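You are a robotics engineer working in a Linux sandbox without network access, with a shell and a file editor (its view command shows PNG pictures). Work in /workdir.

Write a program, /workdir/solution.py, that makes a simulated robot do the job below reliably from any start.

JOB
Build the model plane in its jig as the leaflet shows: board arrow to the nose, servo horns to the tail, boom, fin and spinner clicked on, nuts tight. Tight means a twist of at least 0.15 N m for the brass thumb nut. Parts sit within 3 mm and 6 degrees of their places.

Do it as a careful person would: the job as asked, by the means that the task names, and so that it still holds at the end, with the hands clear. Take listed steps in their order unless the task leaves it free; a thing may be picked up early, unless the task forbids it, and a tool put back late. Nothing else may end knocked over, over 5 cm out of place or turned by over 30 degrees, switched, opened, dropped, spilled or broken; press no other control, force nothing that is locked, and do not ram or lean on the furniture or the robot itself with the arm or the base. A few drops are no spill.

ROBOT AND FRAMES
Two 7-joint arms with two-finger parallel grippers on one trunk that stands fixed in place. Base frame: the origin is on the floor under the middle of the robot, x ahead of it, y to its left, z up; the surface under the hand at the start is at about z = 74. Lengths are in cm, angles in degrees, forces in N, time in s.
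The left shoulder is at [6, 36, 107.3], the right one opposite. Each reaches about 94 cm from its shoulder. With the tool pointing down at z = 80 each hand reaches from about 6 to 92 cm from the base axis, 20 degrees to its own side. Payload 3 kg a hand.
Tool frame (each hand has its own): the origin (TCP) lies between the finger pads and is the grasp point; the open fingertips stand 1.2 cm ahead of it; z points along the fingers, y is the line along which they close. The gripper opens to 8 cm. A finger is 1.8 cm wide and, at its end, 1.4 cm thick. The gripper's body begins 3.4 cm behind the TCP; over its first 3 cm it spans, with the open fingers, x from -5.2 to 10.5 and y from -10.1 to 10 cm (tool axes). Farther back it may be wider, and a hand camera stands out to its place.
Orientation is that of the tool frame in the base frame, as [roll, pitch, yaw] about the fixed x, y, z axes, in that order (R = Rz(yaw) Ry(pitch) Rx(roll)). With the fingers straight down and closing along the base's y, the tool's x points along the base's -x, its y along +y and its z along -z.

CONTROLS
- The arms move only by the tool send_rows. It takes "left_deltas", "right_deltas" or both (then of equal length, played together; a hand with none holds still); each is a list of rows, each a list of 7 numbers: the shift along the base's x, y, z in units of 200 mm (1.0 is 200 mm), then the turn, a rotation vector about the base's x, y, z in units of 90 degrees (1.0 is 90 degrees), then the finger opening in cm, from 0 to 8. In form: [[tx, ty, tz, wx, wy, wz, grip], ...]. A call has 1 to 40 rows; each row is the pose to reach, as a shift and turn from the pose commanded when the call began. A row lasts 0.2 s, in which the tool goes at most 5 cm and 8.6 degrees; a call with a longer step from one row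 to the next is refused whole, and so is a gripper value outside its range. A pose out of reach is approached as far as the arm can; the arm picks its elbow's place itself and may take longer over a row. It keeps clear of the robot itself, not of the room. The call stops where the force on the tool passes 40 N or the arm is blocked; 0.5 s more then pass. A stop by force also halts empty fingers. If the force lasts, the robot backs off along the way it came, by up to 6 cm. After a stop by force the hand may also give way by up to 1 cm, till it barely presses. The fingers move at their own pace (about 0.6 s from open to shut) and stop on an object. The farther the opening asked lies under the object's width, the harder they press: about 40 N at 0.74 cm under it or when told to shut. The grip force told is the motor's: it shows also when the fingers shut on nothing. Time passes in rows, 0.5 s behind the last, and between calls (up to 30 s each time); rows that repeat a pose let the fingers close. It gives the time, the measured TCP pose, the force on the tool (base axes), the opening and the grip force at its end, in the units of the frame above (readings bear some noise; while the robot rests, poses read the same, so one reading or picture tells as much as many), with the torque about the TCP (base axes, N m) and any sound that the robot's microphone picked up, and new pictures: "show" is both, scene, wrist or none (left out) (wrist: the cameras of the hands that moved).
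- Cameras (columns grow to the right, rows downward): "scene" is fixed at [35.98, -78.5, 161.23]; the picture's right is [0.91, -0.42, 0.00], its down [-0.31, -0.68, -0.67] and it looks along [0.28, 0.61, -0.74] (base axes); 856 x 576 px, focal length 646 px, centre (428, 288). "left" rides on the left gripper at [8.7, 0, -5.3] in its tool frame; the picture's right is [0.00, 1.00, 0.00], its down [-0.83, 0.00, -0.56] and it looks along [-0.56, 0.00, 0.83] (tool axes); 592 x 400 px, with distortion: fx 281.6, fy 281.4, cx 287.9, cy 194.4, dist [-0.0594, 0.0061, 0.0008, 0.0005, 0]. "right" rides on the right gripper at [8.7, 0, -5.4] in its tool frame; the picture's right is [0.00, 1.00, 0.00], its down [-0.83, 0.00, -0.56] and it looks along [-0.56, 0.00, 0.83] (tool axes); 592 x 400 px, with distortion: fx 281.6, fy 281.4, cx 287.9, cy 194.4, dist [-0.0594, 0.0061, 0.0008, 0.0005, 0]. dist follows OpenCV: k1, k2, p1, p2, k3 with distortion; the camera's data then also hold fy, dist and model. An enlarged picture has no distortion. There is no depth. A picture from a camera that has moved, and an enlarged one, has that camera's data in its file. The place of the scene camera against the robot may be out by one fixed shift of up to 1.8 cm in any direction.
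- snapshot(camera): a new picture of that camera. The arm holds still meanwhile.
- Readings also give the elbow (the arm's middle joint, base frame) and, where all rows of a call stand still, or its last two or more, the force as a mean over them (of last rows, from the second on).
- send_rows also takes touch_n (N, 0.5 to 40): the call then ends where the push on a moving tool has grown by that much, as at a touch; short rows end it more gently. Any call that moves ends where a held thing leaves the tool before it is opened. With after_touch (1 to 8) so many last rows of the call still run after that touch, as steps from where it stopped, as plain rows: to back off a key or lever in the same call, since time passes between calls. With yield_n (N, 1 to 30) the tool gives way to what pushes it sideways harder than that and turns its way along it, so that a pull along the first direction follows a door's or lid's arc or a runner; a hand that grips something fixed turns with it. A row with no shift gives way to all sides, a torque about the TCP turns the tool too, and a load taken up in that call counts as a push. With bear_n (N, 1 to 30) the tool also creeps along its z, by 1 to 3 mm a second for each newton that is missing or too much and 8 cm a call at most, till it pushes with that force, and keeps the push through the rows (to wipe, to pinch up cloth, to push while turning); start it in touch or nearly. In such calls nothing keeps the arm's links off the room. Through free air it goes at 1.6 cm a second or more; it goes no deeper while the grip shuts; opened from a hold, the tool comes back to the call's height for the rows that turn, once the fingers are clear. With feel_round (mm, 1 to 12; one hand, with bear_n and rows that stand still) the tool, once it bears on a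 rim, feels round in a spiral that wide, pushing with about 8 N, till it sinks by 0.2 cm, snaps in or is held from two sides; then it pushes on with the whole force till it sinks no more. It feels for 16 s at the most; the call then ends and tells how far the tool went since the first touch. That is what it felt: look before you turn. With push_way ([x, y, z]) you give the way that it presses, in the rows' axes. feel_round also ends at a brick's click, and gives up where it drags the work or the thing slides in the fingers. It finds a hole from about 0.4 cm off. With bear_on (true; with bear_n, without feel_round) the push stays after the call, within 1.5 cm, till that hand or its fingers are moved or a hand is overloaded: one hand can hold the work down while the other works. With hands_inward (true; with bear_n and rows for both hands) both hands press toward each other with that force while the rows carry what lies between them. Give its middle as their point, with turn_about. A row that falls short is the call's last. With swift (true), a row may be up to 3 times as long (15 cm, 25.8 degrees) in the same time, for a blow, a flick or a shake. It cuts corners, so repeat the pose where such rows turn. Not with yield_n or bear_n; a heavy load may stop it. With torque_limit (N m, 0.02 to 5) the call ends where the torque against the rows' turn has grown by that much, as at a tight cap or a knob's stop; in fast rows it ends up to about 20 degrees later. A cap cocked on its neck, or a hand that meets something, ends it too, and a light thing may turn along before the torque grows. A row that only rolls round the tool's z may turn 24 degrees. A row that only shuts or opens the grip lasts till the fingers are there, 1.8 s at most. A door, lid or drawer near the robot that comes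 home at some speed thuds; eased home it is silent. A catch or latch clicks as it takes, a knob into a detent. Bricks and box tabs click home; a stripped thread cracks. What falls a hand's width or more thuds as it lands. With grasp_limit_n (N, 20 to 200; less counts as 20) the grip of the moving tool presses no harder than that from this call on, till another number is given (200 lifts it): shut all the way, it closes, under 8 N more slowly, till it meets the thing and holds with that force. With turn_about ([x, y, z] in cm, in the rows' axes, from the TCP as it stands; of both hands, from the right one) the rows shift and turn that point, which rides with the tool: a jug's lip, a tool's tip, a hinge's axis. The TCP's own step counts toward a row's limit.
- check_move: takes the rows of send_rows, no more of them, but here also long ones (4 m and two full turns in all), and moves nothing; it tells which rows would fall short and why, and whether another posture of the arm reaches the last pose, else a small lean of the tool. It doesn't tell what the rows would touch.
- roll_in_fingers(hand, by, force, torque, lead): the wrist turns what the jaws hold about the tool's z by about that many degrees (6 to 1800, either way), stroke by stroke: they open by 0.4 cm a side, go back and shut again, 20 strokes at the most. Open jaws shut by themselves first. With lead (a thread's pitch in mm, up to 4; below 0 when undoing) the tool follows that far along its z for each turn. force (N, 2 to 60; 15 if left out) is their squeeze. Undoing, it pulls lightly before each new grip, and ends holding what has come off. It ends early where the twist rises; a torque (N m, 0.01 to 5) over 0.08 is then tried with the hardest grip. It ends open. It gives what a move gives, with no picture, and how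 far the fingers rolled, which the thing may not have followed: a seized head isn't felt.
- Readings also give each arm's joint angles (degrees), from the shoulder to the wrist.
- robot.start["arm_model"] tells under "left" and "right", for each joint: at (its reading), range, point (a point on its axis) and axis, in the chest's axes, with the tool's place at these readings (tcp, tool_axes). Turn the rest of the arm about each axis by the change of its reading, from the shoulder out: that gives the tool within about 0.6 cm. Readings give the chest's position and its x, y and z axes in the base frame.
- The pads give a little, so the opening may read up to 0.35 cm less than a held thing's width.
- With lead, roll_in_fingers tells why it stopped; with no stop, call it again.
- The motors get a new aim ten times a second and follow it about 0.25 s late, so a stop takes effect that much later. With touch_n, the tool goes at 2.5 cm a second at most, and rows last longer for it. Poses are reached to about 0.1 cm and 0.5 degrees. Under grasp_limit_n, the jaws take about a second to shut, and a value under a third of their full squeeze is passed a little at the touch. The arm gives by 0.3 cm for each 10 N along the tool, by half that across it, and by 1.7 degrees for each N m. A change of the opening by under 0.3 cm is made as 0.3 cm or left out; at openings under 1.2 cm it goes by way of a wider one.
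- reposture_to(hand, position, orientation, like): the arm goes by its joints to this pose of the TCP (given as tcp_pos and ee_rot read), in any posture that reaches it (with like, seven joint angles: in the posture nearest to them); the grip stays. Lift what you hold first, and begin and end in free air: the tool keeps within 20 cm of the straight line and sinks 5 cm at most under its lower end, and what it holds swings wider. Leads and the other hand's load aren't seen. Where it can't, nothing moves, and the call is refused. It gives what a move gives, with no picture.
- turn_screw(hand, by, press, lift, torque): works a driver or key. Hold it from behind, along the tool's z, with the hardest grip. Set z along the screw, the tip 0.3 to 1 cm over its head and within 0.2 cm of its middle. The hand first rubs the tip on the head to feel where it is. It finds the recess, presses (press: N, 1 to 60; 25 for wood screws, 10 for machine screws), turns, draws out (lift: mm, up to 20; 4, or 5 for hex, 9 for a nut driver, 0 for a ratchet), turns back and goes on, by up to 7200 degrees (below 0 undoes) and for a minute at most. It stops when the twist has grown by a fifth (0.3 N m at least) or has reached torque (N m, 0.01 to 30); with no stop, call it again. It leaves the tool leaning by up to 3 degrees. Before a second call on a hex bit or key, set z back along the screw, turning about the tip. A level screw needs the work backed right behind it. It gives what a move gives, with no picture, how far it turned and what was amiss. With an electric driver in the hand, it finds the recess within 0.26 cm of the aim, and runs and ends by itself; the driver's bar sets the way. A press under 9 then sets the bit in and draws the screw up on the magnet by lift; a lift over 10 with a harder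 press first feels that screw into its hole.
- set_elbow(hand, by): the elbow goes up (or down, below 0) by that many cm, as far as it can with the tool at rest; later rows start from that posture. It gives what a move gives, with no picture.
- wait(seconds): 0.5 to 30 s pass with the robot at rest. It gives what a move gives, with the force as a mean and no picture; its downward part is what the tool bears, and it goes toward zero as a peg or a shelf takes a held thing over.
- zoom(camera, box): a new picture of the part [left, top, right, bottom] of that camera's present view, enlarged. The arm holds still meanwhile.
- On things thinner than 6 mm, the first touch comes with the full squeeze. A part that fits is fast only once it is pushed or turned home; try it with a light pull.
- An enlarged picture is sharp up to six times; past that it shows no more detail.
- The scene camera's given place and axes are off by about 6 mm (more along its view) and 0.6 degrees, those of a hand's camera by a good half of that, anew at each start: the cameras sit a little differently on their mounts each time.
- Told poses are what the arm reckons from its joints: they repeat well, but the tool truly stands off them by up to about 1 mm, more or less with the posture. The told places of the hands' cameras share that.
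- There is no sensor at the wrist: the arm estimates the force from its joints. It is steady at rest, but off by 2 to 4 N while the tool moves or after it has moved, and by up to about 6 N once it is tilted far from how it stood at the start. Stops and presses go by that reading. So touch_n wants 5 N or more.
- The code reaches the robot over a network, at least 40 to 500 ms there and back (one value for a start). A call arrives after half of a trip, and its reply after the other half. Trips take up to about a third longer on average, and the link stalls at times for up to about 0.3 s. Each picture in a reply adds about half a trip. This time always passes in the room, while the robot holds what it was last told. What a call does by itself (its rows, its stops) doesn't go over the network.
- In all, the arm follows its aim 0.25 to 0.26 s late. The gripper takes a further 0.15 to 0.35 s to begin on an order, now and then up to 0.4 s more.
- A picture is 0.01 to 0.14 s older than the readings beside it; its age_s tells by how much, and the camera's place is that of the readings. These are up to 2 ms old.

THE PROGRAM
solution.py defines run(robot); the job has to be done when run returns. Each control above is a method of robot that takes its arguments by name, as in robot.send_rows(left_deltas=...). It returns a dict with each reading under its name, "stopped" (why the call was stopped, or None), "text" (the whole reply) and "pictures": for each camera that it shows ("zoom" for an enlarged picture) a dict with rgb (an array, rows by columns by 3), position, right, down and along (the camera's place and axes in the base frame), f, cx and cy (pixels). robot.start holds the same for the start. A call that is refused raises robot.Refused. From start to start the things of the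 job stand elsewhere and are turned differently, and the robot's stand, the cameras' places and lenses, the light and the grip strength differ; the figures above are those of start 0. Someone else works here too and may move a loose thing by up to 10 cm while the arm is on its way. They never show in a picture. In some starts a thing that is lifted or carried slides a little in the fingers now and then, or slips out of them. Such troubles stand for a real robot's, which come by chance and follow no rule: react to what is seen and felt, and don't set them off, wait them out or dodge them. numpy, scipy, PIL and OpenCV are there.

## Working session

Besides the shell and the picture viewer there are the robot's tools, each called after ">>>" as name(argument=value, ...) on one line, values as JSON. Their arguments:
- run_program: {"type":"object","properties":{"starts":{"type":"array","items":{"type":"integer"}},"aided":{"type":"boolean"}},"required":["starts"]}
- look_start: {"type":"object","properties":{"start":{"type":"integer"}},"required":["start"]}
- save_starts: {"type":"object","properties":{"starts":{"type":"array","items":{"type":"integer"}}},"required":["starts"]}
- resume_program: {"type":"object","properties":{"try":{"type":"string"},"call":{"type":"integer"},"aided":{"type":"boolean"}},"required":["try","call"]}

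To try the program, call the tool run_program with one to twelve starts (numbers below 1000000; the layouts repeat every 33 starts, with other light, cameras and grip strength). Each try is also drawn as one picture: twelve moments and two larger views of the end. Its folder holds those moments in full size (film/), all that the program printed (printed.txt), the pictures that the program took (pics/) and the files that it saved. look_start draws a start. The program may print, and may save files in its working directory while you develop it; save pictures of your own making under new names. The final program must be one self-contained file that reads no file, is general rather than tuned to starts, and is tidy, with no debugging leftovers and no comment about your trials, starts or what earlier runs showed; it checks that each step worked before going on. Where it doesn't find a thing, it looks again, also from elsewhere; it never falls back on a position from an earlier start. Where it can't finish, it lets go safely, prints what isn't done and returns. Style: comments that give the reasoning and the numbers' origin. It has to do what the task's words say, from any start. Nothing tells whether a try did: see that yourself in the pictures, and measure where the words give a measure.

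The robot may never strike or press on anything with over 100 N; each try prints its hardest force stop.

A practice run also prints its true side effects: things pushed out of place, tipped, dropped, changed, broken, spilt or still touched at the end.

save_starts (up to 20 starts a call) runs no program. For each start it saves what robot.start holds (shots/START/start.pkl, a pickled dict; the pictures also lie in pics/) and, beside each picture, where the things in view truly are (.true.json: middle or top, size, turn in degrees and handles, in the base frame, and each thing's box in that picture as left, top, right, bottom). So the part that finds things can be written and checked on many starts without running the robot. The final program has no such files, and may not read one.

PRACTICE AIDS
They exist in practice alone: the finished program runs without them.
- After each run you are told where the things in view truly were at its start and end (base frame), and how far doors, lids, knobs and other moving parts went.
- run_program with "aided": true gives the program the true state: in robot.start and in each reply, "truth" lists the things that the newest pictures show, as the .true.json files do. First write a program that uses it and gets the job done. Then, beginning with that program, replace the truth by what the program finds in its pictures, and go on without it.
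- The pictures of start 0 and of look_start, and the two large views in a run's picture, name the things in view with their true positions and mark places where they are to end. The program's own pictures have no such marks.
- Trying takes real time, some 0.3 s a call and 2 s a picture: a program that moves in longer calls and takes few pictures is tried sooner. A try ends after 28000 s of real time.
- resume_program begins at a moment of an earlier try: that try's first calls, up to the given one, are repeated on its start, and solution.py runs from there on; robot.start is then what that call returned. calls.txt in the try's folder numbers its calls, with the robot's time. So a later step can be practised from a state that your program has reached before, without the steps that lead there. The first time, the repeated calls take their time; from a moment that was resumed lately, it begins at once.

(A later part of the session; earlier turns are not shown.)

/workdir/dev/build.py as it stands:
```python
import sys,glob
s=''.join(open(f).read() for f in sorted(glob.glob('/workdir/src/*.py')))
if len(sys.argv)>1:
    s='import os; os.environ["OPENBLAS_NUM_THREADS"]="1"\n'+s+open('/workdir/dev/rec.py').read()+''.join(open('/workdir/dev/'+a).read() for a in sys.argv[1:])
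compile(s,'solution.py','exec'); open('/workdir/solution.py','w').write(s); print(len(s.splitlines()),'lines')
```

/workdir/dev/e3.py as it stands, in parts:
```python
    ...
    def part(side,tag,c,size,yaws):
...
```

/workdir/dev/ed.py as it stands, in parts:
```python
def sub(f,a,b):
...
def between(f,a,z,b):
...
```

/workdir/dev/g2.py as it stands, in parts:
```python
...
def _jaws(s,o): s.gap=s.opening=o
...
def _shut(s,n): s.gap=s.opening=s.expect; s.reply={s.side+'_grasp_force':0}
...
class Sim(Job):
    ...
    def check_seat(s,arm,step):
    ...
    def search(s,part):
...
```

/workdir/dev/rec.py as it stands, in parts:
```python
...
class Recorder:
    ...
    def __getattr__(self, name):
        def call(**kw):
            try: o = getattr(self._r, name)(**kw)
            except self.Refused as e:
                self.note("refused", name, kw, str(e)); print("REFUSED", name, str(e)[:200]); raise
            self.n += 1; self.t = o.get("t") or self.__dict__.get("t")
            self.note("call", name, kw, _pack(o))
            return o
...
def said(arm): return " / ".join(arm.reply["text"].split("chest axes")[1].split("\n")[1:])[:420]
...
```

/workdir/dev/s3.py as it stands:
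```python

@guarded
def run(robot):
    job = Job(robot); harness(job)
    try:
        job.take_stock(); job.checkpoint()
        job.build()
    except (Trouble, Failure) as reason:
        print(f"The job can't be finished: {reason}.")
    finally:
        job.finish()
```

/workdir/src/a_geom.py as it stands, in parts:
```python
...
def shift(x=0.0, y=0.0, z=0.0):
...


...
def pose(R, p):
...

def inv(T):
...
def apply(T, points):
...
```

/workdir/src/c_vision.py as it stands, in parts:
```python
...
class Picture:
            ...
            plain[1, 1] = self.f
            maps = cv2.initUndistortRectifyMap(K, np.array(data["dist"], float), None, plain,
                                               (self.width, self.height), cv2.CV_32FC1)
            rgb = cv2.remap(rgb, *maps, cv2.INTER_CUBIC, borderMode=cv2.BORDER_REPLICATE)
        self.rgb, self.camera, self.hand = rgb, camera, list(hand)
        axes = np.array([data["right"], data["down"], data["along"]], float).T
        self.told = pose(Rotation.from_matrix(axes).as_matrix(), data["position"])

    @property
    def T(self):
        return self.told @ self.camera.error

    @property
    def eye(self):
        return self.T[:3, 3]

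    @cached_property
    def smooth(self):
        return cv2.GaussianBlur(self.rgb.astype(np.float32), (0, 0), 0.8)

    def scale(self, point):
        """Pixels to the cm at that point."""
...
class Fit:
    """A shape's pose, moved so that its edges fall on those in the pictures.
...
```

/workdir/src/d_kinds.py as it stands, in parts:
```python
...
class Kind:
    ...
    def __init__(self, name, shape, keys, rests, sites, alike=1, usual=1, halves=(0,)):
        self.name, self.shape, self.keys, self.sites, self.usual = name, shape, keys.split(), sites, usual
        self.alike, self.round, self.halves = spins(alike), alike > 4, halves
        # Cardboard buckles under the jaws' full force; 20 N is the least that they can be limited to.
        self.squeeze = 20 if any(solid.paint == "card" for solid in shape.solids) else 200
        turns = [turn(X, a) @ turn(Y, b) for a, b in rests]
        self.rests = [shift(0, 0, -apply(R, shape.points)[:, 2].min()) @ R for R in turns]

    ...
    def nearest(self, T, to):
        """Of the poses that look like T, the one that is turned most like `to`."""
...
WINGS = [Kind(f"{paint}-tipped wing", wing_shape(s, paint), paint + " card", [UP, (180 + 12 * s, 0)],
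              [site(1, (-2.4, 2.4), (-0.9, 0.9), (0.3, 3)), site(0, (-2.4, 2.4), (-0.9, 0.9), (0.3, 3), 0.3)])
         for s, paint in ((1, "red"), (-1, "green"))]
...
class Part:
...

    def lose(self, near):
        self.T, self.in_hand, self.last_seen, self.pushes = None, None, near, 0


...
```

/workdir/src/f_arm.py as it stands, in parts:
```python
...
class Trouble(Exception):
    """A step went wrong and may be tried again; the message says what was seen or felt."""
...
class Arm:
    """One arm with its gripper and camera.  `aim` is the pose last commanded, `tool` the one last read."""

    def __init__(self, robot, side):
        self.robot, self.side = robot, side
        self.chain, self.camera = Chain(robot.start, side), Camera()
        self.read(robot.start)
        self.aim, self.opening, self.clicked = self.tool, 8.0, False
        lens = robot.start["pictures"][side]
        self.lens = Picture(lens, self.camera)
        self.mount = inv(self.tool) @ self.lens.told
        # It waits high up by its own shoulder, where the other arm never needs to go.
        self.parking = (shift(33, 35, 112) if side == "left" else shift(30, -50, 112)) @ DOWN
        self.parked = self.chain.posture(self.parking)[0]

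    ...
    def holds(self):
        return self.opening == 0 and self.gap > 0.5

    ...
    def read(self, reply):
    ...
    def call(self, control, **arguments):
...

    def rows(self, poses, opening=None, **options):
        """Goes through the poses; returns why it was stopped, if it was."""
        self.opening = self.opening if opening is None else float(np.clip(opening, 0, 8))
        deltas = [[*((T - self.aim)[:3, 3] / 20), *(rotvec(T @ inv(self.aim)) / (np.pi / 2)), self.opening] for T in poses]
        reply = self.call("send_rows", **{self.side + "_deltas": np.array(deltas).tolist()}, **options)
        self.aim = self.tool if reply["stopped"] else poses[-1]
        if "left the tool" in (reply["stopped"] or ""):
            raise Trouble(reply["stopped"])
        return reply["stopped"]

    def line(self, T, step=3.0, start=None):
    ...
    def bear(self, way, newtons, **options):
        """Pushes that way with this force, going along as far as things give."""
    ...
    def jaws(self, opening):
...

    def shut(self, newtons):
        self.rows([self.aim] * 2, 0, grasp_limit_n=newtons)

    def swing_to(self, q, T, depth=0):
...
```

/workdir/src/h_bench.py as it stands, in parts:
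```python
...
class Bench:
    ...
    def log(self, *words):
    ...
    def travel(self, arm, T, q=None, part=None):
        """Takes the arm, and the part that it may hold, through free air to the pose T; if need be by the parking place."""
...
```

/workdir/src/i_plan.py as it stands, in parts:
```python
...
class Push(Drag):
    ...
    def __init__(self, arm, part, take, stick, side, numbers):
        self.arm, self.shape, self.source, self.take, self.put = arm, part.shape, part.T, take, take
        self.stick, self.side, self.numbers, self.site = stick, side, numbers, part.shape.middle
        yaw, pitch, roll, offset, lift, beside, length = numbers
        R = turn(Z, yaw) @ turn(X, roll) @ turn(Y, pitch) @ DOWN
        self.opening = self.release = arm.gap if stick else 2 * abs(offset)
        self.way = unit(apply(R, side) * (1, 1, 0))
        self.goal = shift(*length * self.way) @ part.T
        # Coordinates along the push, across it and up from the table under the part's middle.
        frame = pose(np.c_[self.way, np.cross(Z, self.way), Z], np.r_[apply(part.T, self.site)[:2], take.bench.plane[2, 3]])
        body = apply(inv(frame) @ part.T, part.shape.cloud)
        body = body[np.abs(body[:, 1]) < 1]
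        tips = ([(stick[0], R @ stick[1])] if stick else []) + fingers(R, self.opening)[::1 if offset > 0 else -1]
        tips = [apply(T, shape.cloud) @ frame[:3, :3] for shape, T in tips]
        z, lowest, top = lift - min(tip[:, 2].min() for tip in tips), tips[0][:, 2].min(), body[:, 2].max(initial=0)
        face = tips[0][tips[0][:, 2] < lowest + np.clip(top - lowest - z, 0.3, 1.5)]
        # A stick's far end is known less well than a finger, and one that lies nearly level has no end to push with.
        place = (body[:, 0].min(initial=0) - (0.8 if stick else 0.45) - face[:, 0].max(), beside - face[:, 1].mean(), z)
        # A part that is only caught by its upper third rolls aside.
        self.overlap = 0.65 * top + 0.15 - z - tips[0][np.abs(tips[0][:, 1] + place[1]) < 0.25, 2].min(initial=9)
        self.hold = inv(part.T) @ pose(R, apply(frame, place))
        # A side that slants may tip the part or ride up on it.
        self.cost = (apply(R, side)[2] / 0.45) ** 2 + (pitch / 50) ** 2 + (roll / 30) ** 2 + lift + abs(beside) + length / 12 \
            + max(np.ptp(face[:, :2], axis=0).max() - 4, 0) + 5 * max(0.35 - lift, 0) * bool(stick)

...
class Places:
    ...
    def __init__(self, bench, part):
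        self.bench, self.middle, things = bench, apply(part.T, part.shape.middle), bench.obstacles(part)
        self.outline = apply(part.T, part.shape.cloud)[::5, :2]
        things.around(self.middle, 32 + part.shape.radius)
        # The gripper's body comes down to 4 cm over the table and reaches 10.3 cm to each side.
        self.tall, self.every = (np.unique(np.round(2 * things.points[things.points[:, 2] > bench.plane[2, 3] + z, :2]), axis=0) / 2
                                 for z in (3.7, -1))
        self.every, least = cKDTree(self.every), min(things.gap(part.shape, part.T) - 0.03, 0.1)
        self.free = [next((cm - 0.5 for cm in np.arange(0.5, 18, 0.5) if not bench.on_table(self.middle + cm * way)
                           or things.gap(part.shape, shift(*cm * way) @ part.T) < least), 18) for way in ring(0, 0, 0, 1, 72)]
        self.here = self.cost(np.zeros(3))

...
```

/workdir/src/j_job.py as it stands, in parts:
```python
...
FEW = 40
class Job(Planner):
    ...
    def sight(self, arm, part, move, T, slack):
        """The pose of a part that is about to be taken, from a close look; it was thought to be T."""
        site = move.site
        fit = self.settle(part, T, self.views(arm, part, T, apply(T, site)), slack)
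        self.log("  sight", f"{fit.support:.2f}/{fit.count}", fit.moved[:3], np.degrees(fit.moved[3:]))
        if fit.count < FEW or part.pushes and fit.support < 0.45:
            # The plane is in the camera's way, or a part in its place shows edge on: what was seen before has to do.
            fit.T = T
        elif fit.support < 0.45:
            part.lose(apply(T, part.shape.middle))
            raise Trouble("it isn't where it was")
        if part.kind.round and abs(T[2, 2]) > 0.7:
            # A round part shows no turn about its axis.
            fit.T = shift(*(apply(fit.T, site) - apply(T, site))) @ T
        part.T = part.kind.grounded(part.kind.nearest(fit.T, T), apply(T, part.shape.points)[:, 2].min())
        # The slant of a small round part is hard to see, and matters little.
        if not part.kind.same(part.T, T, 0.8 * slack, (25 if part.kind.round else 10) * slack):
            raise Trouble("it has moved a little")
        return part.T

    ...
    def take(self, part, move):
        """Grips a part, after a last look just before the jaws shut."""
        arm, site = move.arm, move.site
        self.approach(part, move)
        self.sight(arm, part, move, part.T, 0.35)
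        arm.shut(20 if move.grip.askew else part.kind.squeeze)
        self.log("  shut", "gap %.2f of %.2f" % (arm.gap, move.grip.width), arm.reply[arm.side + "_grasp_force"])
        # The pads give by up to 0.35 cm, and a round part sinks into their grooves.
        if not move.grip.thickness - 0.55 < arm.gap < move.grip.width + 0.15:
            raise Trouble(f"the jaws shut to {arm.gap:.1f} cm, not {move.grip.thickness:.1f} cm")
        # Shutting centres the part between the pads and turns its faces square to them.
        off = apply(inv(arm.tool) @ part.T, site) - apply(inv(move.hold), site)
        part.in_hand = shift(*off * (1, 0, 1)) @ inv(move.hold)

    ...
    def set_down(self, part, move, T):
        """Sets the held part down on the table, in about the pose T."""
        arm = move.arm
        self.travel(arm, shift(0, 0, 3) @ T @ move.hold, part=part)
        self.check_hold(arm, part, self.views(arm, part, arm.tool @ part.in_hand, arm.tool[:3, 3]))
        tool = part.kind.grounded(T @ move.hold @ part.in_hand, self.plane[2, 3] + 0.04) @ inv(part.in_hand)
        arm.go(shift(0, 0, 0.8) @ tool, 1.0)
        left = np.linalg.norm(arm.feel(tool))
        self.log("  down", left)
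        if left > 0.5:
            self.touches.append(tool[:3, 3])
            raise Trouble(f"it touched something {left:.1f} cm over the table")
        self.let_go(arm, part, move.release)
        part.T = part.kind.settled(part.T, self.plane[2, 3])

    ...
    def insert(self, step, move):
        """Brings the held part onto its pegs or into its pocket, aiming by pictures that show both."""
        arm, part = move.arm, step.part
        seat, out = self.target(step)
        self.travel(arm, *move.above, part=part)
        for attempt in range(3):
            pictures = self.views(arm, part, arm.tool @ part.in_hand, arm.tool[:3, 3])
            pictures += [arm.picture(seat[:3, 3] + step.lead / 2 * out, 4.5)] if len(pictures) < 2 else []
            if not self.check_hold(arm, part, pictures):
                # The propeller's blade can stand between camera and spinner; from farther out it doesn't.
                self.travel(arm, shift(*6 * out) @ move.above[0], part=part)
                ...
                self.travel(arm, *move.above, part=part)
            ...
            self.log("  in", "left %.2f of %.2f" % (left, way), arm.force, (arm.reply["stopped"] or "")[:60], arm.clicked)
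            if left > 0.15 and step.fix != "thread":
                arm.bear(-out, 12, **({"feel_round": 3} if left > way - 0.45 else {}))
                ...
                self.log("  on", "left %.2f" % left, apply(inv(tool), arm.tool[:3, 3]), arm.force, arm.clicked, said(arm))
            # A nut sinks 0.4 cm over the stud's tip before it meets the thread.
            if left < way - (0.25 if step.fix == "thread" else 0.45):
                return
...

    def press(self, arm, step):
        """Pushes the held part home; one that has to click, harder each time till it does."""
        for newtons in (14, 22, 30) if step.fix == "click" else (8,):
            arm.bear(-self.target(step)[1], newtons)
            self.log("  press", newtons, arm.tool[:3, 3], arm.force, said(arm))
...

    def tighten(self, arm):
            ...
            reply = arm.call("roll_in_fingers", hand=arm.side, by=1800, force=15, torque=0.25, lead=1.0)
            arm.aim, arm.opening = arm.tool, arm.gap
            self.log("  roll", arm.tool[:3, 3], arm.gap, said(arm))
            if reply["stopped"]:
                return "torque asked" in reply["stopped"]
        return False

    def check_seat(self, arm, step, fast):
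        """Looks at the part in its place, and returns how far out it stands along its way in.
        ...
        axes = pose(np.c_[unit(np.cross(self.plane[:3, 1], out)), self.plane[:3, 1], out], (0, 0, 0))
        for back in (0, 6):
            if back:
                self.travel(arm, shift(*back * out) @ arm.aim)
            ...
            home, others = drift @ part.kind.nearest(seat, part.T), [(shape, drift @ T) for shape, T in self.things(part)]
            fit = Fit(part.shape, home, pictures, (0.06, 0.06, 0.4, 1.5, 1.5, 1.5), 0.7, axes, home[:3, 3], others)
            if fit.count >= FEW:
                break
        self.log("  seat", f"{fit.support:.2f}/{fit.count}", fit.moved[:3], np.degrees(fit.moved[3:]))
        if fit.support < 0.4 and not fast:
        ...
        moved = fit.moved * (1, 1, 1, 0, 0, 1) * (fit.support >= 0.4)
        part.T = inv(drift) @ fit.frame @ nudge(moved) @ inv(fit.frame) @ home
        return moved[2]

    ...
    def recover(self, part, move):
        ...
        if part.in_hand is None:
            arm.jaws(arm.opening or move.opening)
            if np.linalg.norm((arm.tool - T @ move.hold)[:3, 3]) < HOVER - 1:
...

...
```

```bash
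cd /workdir; python - <<'E'
exec(open('/workdir/dev/ed.py').read())
# arm
sub('f_arm','''    """One arm with its gripper and camera.  `aim` is the pose last commanded, `tool` the one last read."""''',
'''    """One arm with its gripper and camera.  `aim` and `opening` are what was last commanded, `tool` and `gap` what
    was last read.  While the jaws are shut on something, `grasp` is the gap that they should keep."""''')
sub('f_arm','self.aim, self.opening, self.clicked = self.tool, 8.0, False','self.aim, self.opening, self.grasp, self.clicked = self.tool, 8.0, None, False')
sub('f_arm','return self.opening == 0 and self.gap > 0.5','return self.grasp is not None and self.gap > self.opening + 0.09')
sub('f_arm','''    def rows(self, poses, opening=None, **options):''','''    def watch_grasp(self):
        """The robot tells when a part leaves the jaws, but not when they catch it again by a thinner section."""
        if self.grasp is not None and abs(self.gap - self.grasp) > 0.25:
            self.grasp = self.gap
            raise Trouble("it has slid in the fingers")

    def rows(self, poses, opening=None, **options):''')
sub('f_arm','''        self.opening = self.opening if opening is None else float(np.clip(opening, 0, 8))
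''','''        if opening is not None:
            self.opening, self.grasp = float(np.clip(opening, 0, 8)), None
''')
sub('f_arm','''            raise Trouble(reply["stopped"])
        return reply["stopped"]
''','''            self.grasp = None
            raise Trouble(reply["stopped"])
        self.watch_grasp()
        return reply["stopped"]
''')
sub('f_arm','''    def shut(self, newtons):
        self.rows([self.aim] * 2, 0, grasp_limit_n=newtons)
''','''    def shut(self, newtons, opening=0.0):
        self.rows([self.aim] * 2, opening, grasp_limit_n=newtons)
        self.grasp = self.gap
''')
sub('f_arm','''        if reply["stopped"]:
            raise Trouble(reply["stopped"])

    def camera_pose''','''        if reply["stopped"]:
            raise Trouble(reply["stopped"])
        self.watch_grasp()

    def camera_pose''')
sub('d_kinds','''        # Cardboard buckles under the jaws' full force; 20 N is the least that they can be limited to.
        self.squeeze = 20 if any(solid.paint == "card" for solid in shape.solids) else 200
''','''        self.card = any(solid.paint == "card" for solid in shape.solids)
''')
sub('d_kinds','(0.3, 3), 0.3)])','(0.3, 3), 0.6)])')
sub('j_job','''        arm.shut(20 if move.grip.askew else part.kind.squeeze)
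''','''        # Cardboard buckles under the jaws' full force.  Along its chord even their least limit, 20 N, dents it,
        # which draws its holes together; jaws that are only asked for 0.35 cm less than its length press with 11 N.
        chordwise = part.kind.card and move.grip.axis == 0
        arm.shut(20 if move.grip.askew or part.kind.card else 200, move.grip.thickness - 0.35 if chordwise else 0)
''')
sub('j_job','if not move.grip.thickness - 0.55 < arm.gap < move.grip.width + 0.15:','if not (arm.holds and move.grip.thickness - 0.55 < arm.gap < move.grip.width + 0.15):')
sub('j_job','''        for newtons in (14, 22, 30) if step.fix == "click" else (8,):
''','''        if arm.opening and step.fix == "click":
            arm.shut(20)
        for newtons in (14, 22, 30) if step.fix == "click" else (8,):
''')
sub('j_job','arm.aim, arm.opening = arm.tool, arm.gap','arm.aim, arm.opening, arm.grasp = arm.tool, arm.gap, None')
sub('j_job','arm.jaws(arm.opening or move.opening)','arm.jaws(arm.opening if arm.grasp is None else move.opening)')
sub('j_job','self.travel(arm, shift(0, 0, 3) @ T @ move.hold, part=part)\n        finally','self.travel(arm, shift(0, 0, 6) @ T @ move.hold, part=part)\n        finally')
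# insert
between('j_job','''            if left > 0.15 and step.fix != "thread":''','''            # A nut sinks''','''            # It may stand on the tips of its pegs or only rub on them; a wing's second peg is 2.9 cm shorter than its first.
            for least, searching in ((0.15, left > way - 0.45), (1.4, True)) if step.fix != "thread" else ():
                if left > least and (least < 1 or left < way - 0.45):
                    arm.bear(-out, 12, **({"feel_round": 3} if searching else {}))
                    left = (arm.tool - tool)[:3, 3] @ out
                    self.log("  on", "left %.2f" % left, apply(inv(tool), arm.tool[:3, 3]), arm.force, arm.clicked, said(arm))
''')
E
cat dev/ed.py; sed -n '/def insert/,/def press/p' src/j_job.py
```

```text
def sub(f,a,b):
    f='/workdir/src/'+f.replace('.py','')+'.py' if '/' not in f else f
    s=open(f).read(); assert s.count(a)==1,(f,s.count(a),a); open(f,'w').write(s.replace(a,b))
def between(f,a,z,b):
    "replace from the start of a up to (not including) z"
    f='/workdir/src/'+f.replace('.py','')+'.py' if '/' not in f else f
    s=open(f).read(); assert s.count(a)==1,(f,s.count(a),a); i=s.index(a); j=s.index(z,i+len(a)) if z else len(s); open(f,'w').write(s[:i]+b+s[j:])
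    def insert(self, step, move):
        """Brings the held part onto its pegs or into its pocket, aiming by pictures that show both."""
        arm, part = move.arm, step.part
        seat, out = self.target(step)
        self.travel(arm, *move.above, part=part)
        for attempt in range(3):
            pictures = self.views(arm, part, arm.tool @ part.in_hand, arm.tool[:3, 3])
            pictures += [arm.picture(seat[:3, 3] + step.lead / 2 * out, 4.5)] if len(pictures) < 2 else []
            if not self.check_hold(arm, part, pictures):
                # The propeller's blade can stand between camera and spinner; from farther out it doesn't.
                self.travel(arm, shift(*6 * out) @ move.above[0], part=part)
                self.check_hold(arm, part, self.views(arm, part, arm.tool @ part.in_hand, arm.tool[:3, 3]))
                self.travel(arm, *move.above, part=part)
            goal = self.base_seen(step, pictures, arm.tool @ part.in_hand) @ move.goal
            tool, way = goal @ inv(part.in_hand), np.linalg.norm(move.put.out) - 1
            arm.go(shift(*(way + 0.4) * out) @ tool, 0.4)
            left = -arm.feel(tool) @ out
            self.log("  in", "left %.2f of %.2f" % (left, way), arm.force, (arm.reply["stopped"] or "")[:60], arm.clicked)
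            # It may stand on the tips of its pegs or only rub on them; a wing's second peg is 2.9 cm shorter than its first.
            for least, searching in ((0.15, left > way - 0.45), (1.4, True)) if step.fix != "thread" else ():
                if left > least and (least < 1 or left < way - 0.45):
                    arm.bear(-out, 12, **({"feel_round": 3} if searching else {}))
                    left = (arm.tool - tool)[:3, 3] @ out
                    self.log("  on", "left %.2f" % left, apply(inv(tool), arm.tool[:3, 3]), arm.force, arm.clicked, said(arm))
            # A nut sinks 0.4 cm over the stud's tip before it meets the thread.
            if left < way - (0.25 if step.fix == "thread" else 0.45):
                return
            arm.go(shift(*(way + 1) * out) @ tool, 0.5)
        raise Trouble("it doesn't go in")

    def press(self, arm, step):
```

```bash
cd /workdir; python - <<'E'
exec(open('/workdir/dev/ed.py').read())
between('f_arm','''        if self.grasp is not None and abs(''','''    def rows(''','''        if self.grasp is not None and ("left the tool" in (self.reply["stopped"] or "") or abs(self.gap - self.grasp) > 0.25):
            # The jaws take a second to shut on whatever is still between them.
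            self.call("wait", seconds=1)
            self.grasp = self.gap
            raise Trouble("it has slid in the fingers" if self.holds else "it has slipped out of the fingers")

''')
sub('f_arm','''        if "left the tool" in (reply["stopped"] or ""):
            self.grasp = None
            raise Trouble(reply["stopped"])
''','')
sub('f_arm','''        if reply["stopped"]:
            raise Trouble(reply["stopped"])
        self.watch_grasp()
''','''        self.watch_grasp()
        if reply["stopped"]:
            raise Trouble(reply["stopped"])
''')
between('j_job','''            # It may stand on the tips of its pegs or only rub''','''            # A nut sinks''','''            if left > 0.15 and step.fix != "thread":
                # It stands on the tips of its pegs, or only rubs on them.
                left = self.push_in(arm, tool, out, left > way - 0.45)
                if 1.4 < left < way - 0.45:
                    # A wing meets its second peg 2.9 cm after the first.
                    left = self.push_in(arm, tool, out, True)
''')
sub('j_job','''    def insert(self, step, move):''','''    def push_in(self, arm, tool, out, searching):
        """Pushes against `out`, if need be feeling round for the holes; returns how far the hand then is from `tool`."""
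        arm.bear(-out, 12, **({"feel_round": 3} if searching else {}))
        self.log("  on", "left %.2f" % ((arm.tool - tool)[:3, 3] @ out), apply(inv(tool), arm.tool[:3, 3]), arm.force, arm.clicked, said(arm))
        return (arm.tool - tool)[:3, 3] @ out

    def insert(self, step, move):''')
between('j_job','''            fit = Fit(part.shape, home, pictures, (0.06, 0.06, 0.4''','''            if fit.count >= FEW:''','''            # What stopped short in the hand may still stand there, or may have dropped home since.
            fits = {cm: Fit(part.shape, shift(*cm * out) @ home, pictures, (0.06, 0.06, 0.4, 1.5, 1.5, 1.5), 0.7, axes,
                            home[:3, 3] + cm * out, others) for cm in ((0, felt) if felt > 0.9 else (0,))}
            start, fit = max(fits.items(), key=lambda item: item[1].support)
''')
sub('j_job','''        for back in (0, 6):
            if back:''','''        felt = (part.T - seat)[:3, 3] @ out
        for back in (0, 6):
            if back:''')
sub('j_job','''@ inv(fit.frame) @ home
        return moved[2]''','''@ inv(fit.frame) @ shift(*start * out) @ home
        return start + moved[2]''')
sub('j_job','''self.log("  seat", f"{fit.support:.2f}/{fit.count}", fit.moved[:3]''','''self.log("  seat", f"{fit.support:.2f}/{fit.count}", fit.moved[:3] + start * Z''')
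E
sed -n '/def check_seat/,/def mount/p' src/j_job.py; cat dev/g2.py | head -70; cat dev/sims.sh
```

```text
    def check_seat(self, arm, step, fast):
        """Looks at the part in its place, and returns how far out it stands along its way in.
        One that was heard or felt to be `fast` is there even if it shows badly."""
        part, (seat, out) = step.part, self.target(step)
        axes = pose(np.c_[unit(np.cross(self.plane[:3, 1], out)), self.plane[:3, 1], out], (0, 0, 0))
        felt = (part.T - seat)[:3, 3] @ out
        for back in (0, 6):
            if back:
                self.travel(arm, shift(*back * out) @ arm.aim)
            pictures = self.views(arm, part, part.T, seat[:3, 3])
            pictures += [arm.picture(seat[:3, 3], 4.5)] if len(pictures) < 2 else []
            drift = self.base_seen(step, pictures, part.T)
            home, others = drift @ part.kind.nearest(seat, part.T), [(shape, drift @ T) for shape, T in self.things(part)]
            # What stopped short in the hand may still stand there, or may have dropped home since.
            fits = {cm: Fit(part.shape, shift(*cm * out) @ home, pictures, (0.06, 0.06, 0.4, 1.5, 1.5, 1.5), 0.7, axes,
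                            home[:3, 3] + cm * out, others) for cm in ((0, felt) if felt > 0.9 else (0,))}
            start, fit = max(fits.items(), key=lambda item: item[1].support)
            if fit.count >= FEW:
                break
        self.log("  seat", f"{fit.support:.2f}/{fit.count}", fit.moved[:3] + start * Z, np.degrees(fit.moved[3:]))
        if fit.support < 0.4 and not fast:
            part.lose(seat[:3, 3])
            raise Trouble("it doesn't show in its place")
        # Pegs and pockets leave less slant than a picture from above can tell.
        moved = fit.moved * (1, 1, 1, 0, 0, 1) * (fit.support >= 0.4)
        part.T = inv(drift) @ fit.frame @ nudge(moved) @ inv(fit.frame) @ shift(*start * out) @ home
        return start + moved[2]

    def mount(self, step, move):
"plays the job through without a robot, from a survey's state"
exec(open('/workdir/dev/lib.py').read())
def describe(m):
    t=lambda T:'%+.0f'%(np.degrees(np.arccos(np.clip(-T[2,2],-1,1)))*(1 if T[2,0]>=0 else -1))
    if isinstance(m,Push): return f"{m.arm.side[0]} c{m.cost:.1f} {m.side.astype(int)} {m.numbers.round(1)}"
    return f"{m.arm.side[0]} c{m.cost:.1f} w{m.grip.width:.1f}+{m.opening-m.grip.width:.1f}/{m.release-m.grip.width:.1f} {t(m.source@m.hold)}>{t(m.goal@m.hold)} h{m.hold[:3,3]}"+(' short' if m.put.short else '')+(f" by {(m.goal-m.source)[:2,3]}" if isinstance(m,Drag) else '')
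def _go(s,T,*a,**k):
    q=s.chain.posture(T,s.q,1)[0]
    if q is None: raise Trouble('out of reach')
    s.aim=s.tool=T; s.q=q
def _sw(s,q,T): s.aim=s.tool=T; s.q=q
def _jaws(s,o): s.gap=s.opening=o
def _feel(s,T,*a): _go(s,T); return np.zeros(3)
def _shut(s,n): s.gap=s.opening=s.expect; s.reply={s.side+'_grasp_force':0}
Arm.go,Arm.swing_to,Arm.jaws,Arm.feel,Arm.shut=_go,_sw,_jaws,_feel,_shut
Arm.back_off=lambda s,cm:_go(s,s.tool@shift(0,0,-cm))
_lose=Part.lose
def lose(s,near): s.true=s.T; _lose(s,near)
Part.lose=lose
class Sim(Job):
    def views(s,*a): return []
    def check_hold(s,*a): return True
    def sight(s,arm,part,move,T,slack):
        if not isinstance(move,Push): arm.expect=move.grip.thickness-.05
        s.n+=slack==.5; part.T=T; return T
    def draw_out(s,part,move):
        Job.draw_out(s,part,move); part.true=move.goal@inv(move.source)@(move.turned if s.n%2 else move.source)
    def insert(s,step,move): s.travel(move.arm,*move.above,part=step.part); move.arm.go(move.goal@move.hold)
    def press(s,arm,step): arm.clicked=True; step.part.in_hand=inv(arm.tool)@step.kind.nearest(s.target(step)[0],arm.tool@step.part.in_hand)
    def tighten(s,arm): return True
    def check_seat(s,arm,step):
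        T,out=s.target(step); T=step.kind.nearest(T,step.part.T); d=(step.part.T-T)[:3,3]@out
        if out[2]>.9: d=min(d,.18) if step.fix=='click' else 0
        step.part.T=shift(*d*out)@T; return d
    def search(s,part):
        if getattr(part,'true',None) is None: raise Failure('missing '+part.kind.name)
        part.T=part.true
    def log(s,*w):
        if w[0].startswith('  ') and 'TROUBLE' not in w[0] and not (s.verbose and 'pushes' in w[0]): return
        t=time.time()-s.t; s.t=time.time(); line=' '.join(map(str,w)); s.lines.append('%4.1fs '%t+line)
        if s.verbose: print(s.lines[-1],flush=True)
        if 'TROUBLE' in line or 'blocked' in line or any(k in line for k in ('drag','push','stick','rake')) or t>25 or ' c' in line and float(line.split(' c')[1].split()[0])>5: s.notes.append('[%.0fs %s]'%(t,' '.join(line.split(' w')[0].split(' [')[0].split()[:6])))
        if sum('TROUBLE' in n for n in s.notes)>1: raise Failure('troubles')
def sim(r,verbose=False,change=None):
    global Job
    J,Job=Job,Sim; b=bench_of(r); Job=J; b.t=t0=time.time(); b.lines=[]; b.notes=[]; b.verbose=verbose; b.n=0
    if change: change(b)
    try: b.build(); b.finish(); end='ok'
    except (Trouble,Failure) as e: end='FAIL '+str(e)
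    pickle.dump([(p.T,p.mounted) for p in b.parts],open(rundir(r)+'/simend.pkl','wb'))
    print(r,'%.0fs'%(time.time()-t0),b.n,'moves',end,' '.join(b.notes),flush=True); open(rundir(r)+'/sim.txt','w').write('\n'.join(b.lines)+'\n'); return b
def sim_end(r):
    global Job
    J,Job=Job,Sim; b=bench_of(r); Job=J; b.t=time.time(); b.lines=[]; b.notes=[]; b.verbose=True; b.n=0
    for p,(T,m) in zip(b.parts,pickle.load(open(rundir(r)+'/simend.pkl','rb'))): p.T,p.mounted=T,m
    return b
if sys.argv[0].endswith('g2.py'):
    for r in sys.argv[1:]: sim(r,len(sys.argv)==2)
#!/bin/bash
cd /workdir; printf "%s\n" "$@" | xargs -P2 -I{} python -c "
import sys; sys.argv=['x']; exec(open('/workdir/dev/g2.py').read()); sim('{}')" 2>&1 | cut -c1-400
```

```bash
cd /workdir; python - <<'E'
exec(open('/workdir/dev/ed.py').read())
sub('j_job','((0, felt) if felt > 0.9 else (0,))','((0, felt) if felt > 0.9 and not fast else (0,))')
sub('i_plan','''        # Coordinates along the push, across it and up from the table under the part's middle.
        frame = pose(np.c_[self.way, np.cross(Z, self.way), Z], np.r_[apply(part.T, self.site)[:2], take.bench.plane[2, 3]])''',
'''        # Coordinates along the push, across it and up from what the part lies on, under its middle.
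        frame = pose(np.c_[self.way, np.cross(Z, self.way), Z], np.r_[apply(part.T, self.site)[:2], part.level])''')
sub('i_plan','things.points[:, 2] > bench.plane[2, 3] + z, :2]','things.points[:, 2] > part.level + z, :2]')
sub('d_kinds','''    def lose(self, near):''','''    @property
    def level(self):
        """The height of what it lies on."""
        return apply(self.T, self.shape.points)[:, 2].min()

    def lose(self, near):''')
sub('j_job','part.kind.nearest(fit.T, T), apply(T, part.shape.points)[:, 2].min())','part.kind.nearest(fit.T, T), apply(T, part.shape.points)[:, 2].min())')
s=open('dev/g2.py').read()
s=s.replace("def _shut(s,n): s.gap=s.opening=s.expect;","def _shut(s,n,o=0): s.gap=s.grasp=s.expect; s.opening=o;").replace("def _jaws(s,o): s.gap=s.opening=o","def _jaws(s,o):\n    if abs(o-s.opening)>.01: s.gap=s.opening=o; s.grasp=None").replace("def check_seat(s,arm,step):","def check_seat(s,arm,step,fast):").replace("def search(s,part):\n","def search(s,step):\n        part=step.part\n")
open('dev/g2.py','w').write(s)
E
python dev/build.py s3.py; grep -H FAILED runs/036_*/log.txt | cut -c10-120
```

```text
2699 lines
start102/log.txt:190   FAILED the servo lies where no hand can take it
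start102/log.txt:514   FAILED the battery lies where no hand can take it
start102/log.txt:760   FAILED the spacer lies where no hand can take it
start102/log.txt:1308   FAILED the red-tipped wing gave trouble time after time
start102/log.txt:1749   FAILED the thumb nut lies where no hand can take it
start102/log.txt:1802   FAILED the thumb nut lies where no hand can take it
start102/log.txt:2156   FAILED the motor gave trouble time after time
start102/log.txt:2432   FAILED the propeller gave trouble time after time
start102/log.txt:2654   FAILED the spinner gave trouble time after time
start103/log.txt:392   FAILED the spacer lies where no hand can take it
start103/log.txt:661   FAILED the board wasn't found
start103/log.txt:1168   FAILED the green-tipped wing gave trouble time after time
start103/log.txt:1576   FAILED the bridge gave trouble time after time
start103/log.txt:2135   FAILED the thumb nut gave trouble time after time
start106/log.txt:485   FAILED the spacer lies where no hand can take it
start106/log.txt:803   FAILED the thumb nut lies where no hand can take it
start106/log.txt:843   FAILED the thumb nut lies where no hand can take it
start87/log.txt:156   FAILED the servo lies where no hand can take it
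start87/log.txt:947   FAILED the red-tipped wing gave trouble time after time
start87/log.txt:1003   FAILED the green-tipped wing lies where no hand can take it
start87/log.txt:1266   FAILED the bridge gave trouble time after time
start87/log.txt:1300   FAILED the thumb nut lies where no hand can take it
start88/log.txt:828   FAILED the motor lies where no hand can take it
start88/log.txt:883   FAILED the propeller lies where no hand can take it
start99/log.txt:385   FAILED the spacer lies where no hand can take it
start99/log.txt:902   FAILED the thumb nut lies where no hand can take it
```

```bash
cd /workdir; python - <<'E'
s=open('dev/rec.py').read()
s=s.replace('''        def call(**kw):
''','''        def call(**kw):
            if self.n > 1500 + self.__dict__.get("n0", 0): raise RuntimeError("too many calls")
''')
open('dev/rec.py','w').write(s)
E
python dev/build.py s3.py; timeout 500 dev/sims.sh 035_start86 035_start75
```

```text
2700 lines
The plane is built.
035_start75 81s 28 moves ok [25s spacer push r c1.5] [8s motor drag l c5.1]
The plane is built.
035_start86 169s 32 moves ok [31s spacer push l c1.5] [39s thumb nut push l c1.9] [34s spinner push l c1.9] [7s boom drag l c7.9]
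```

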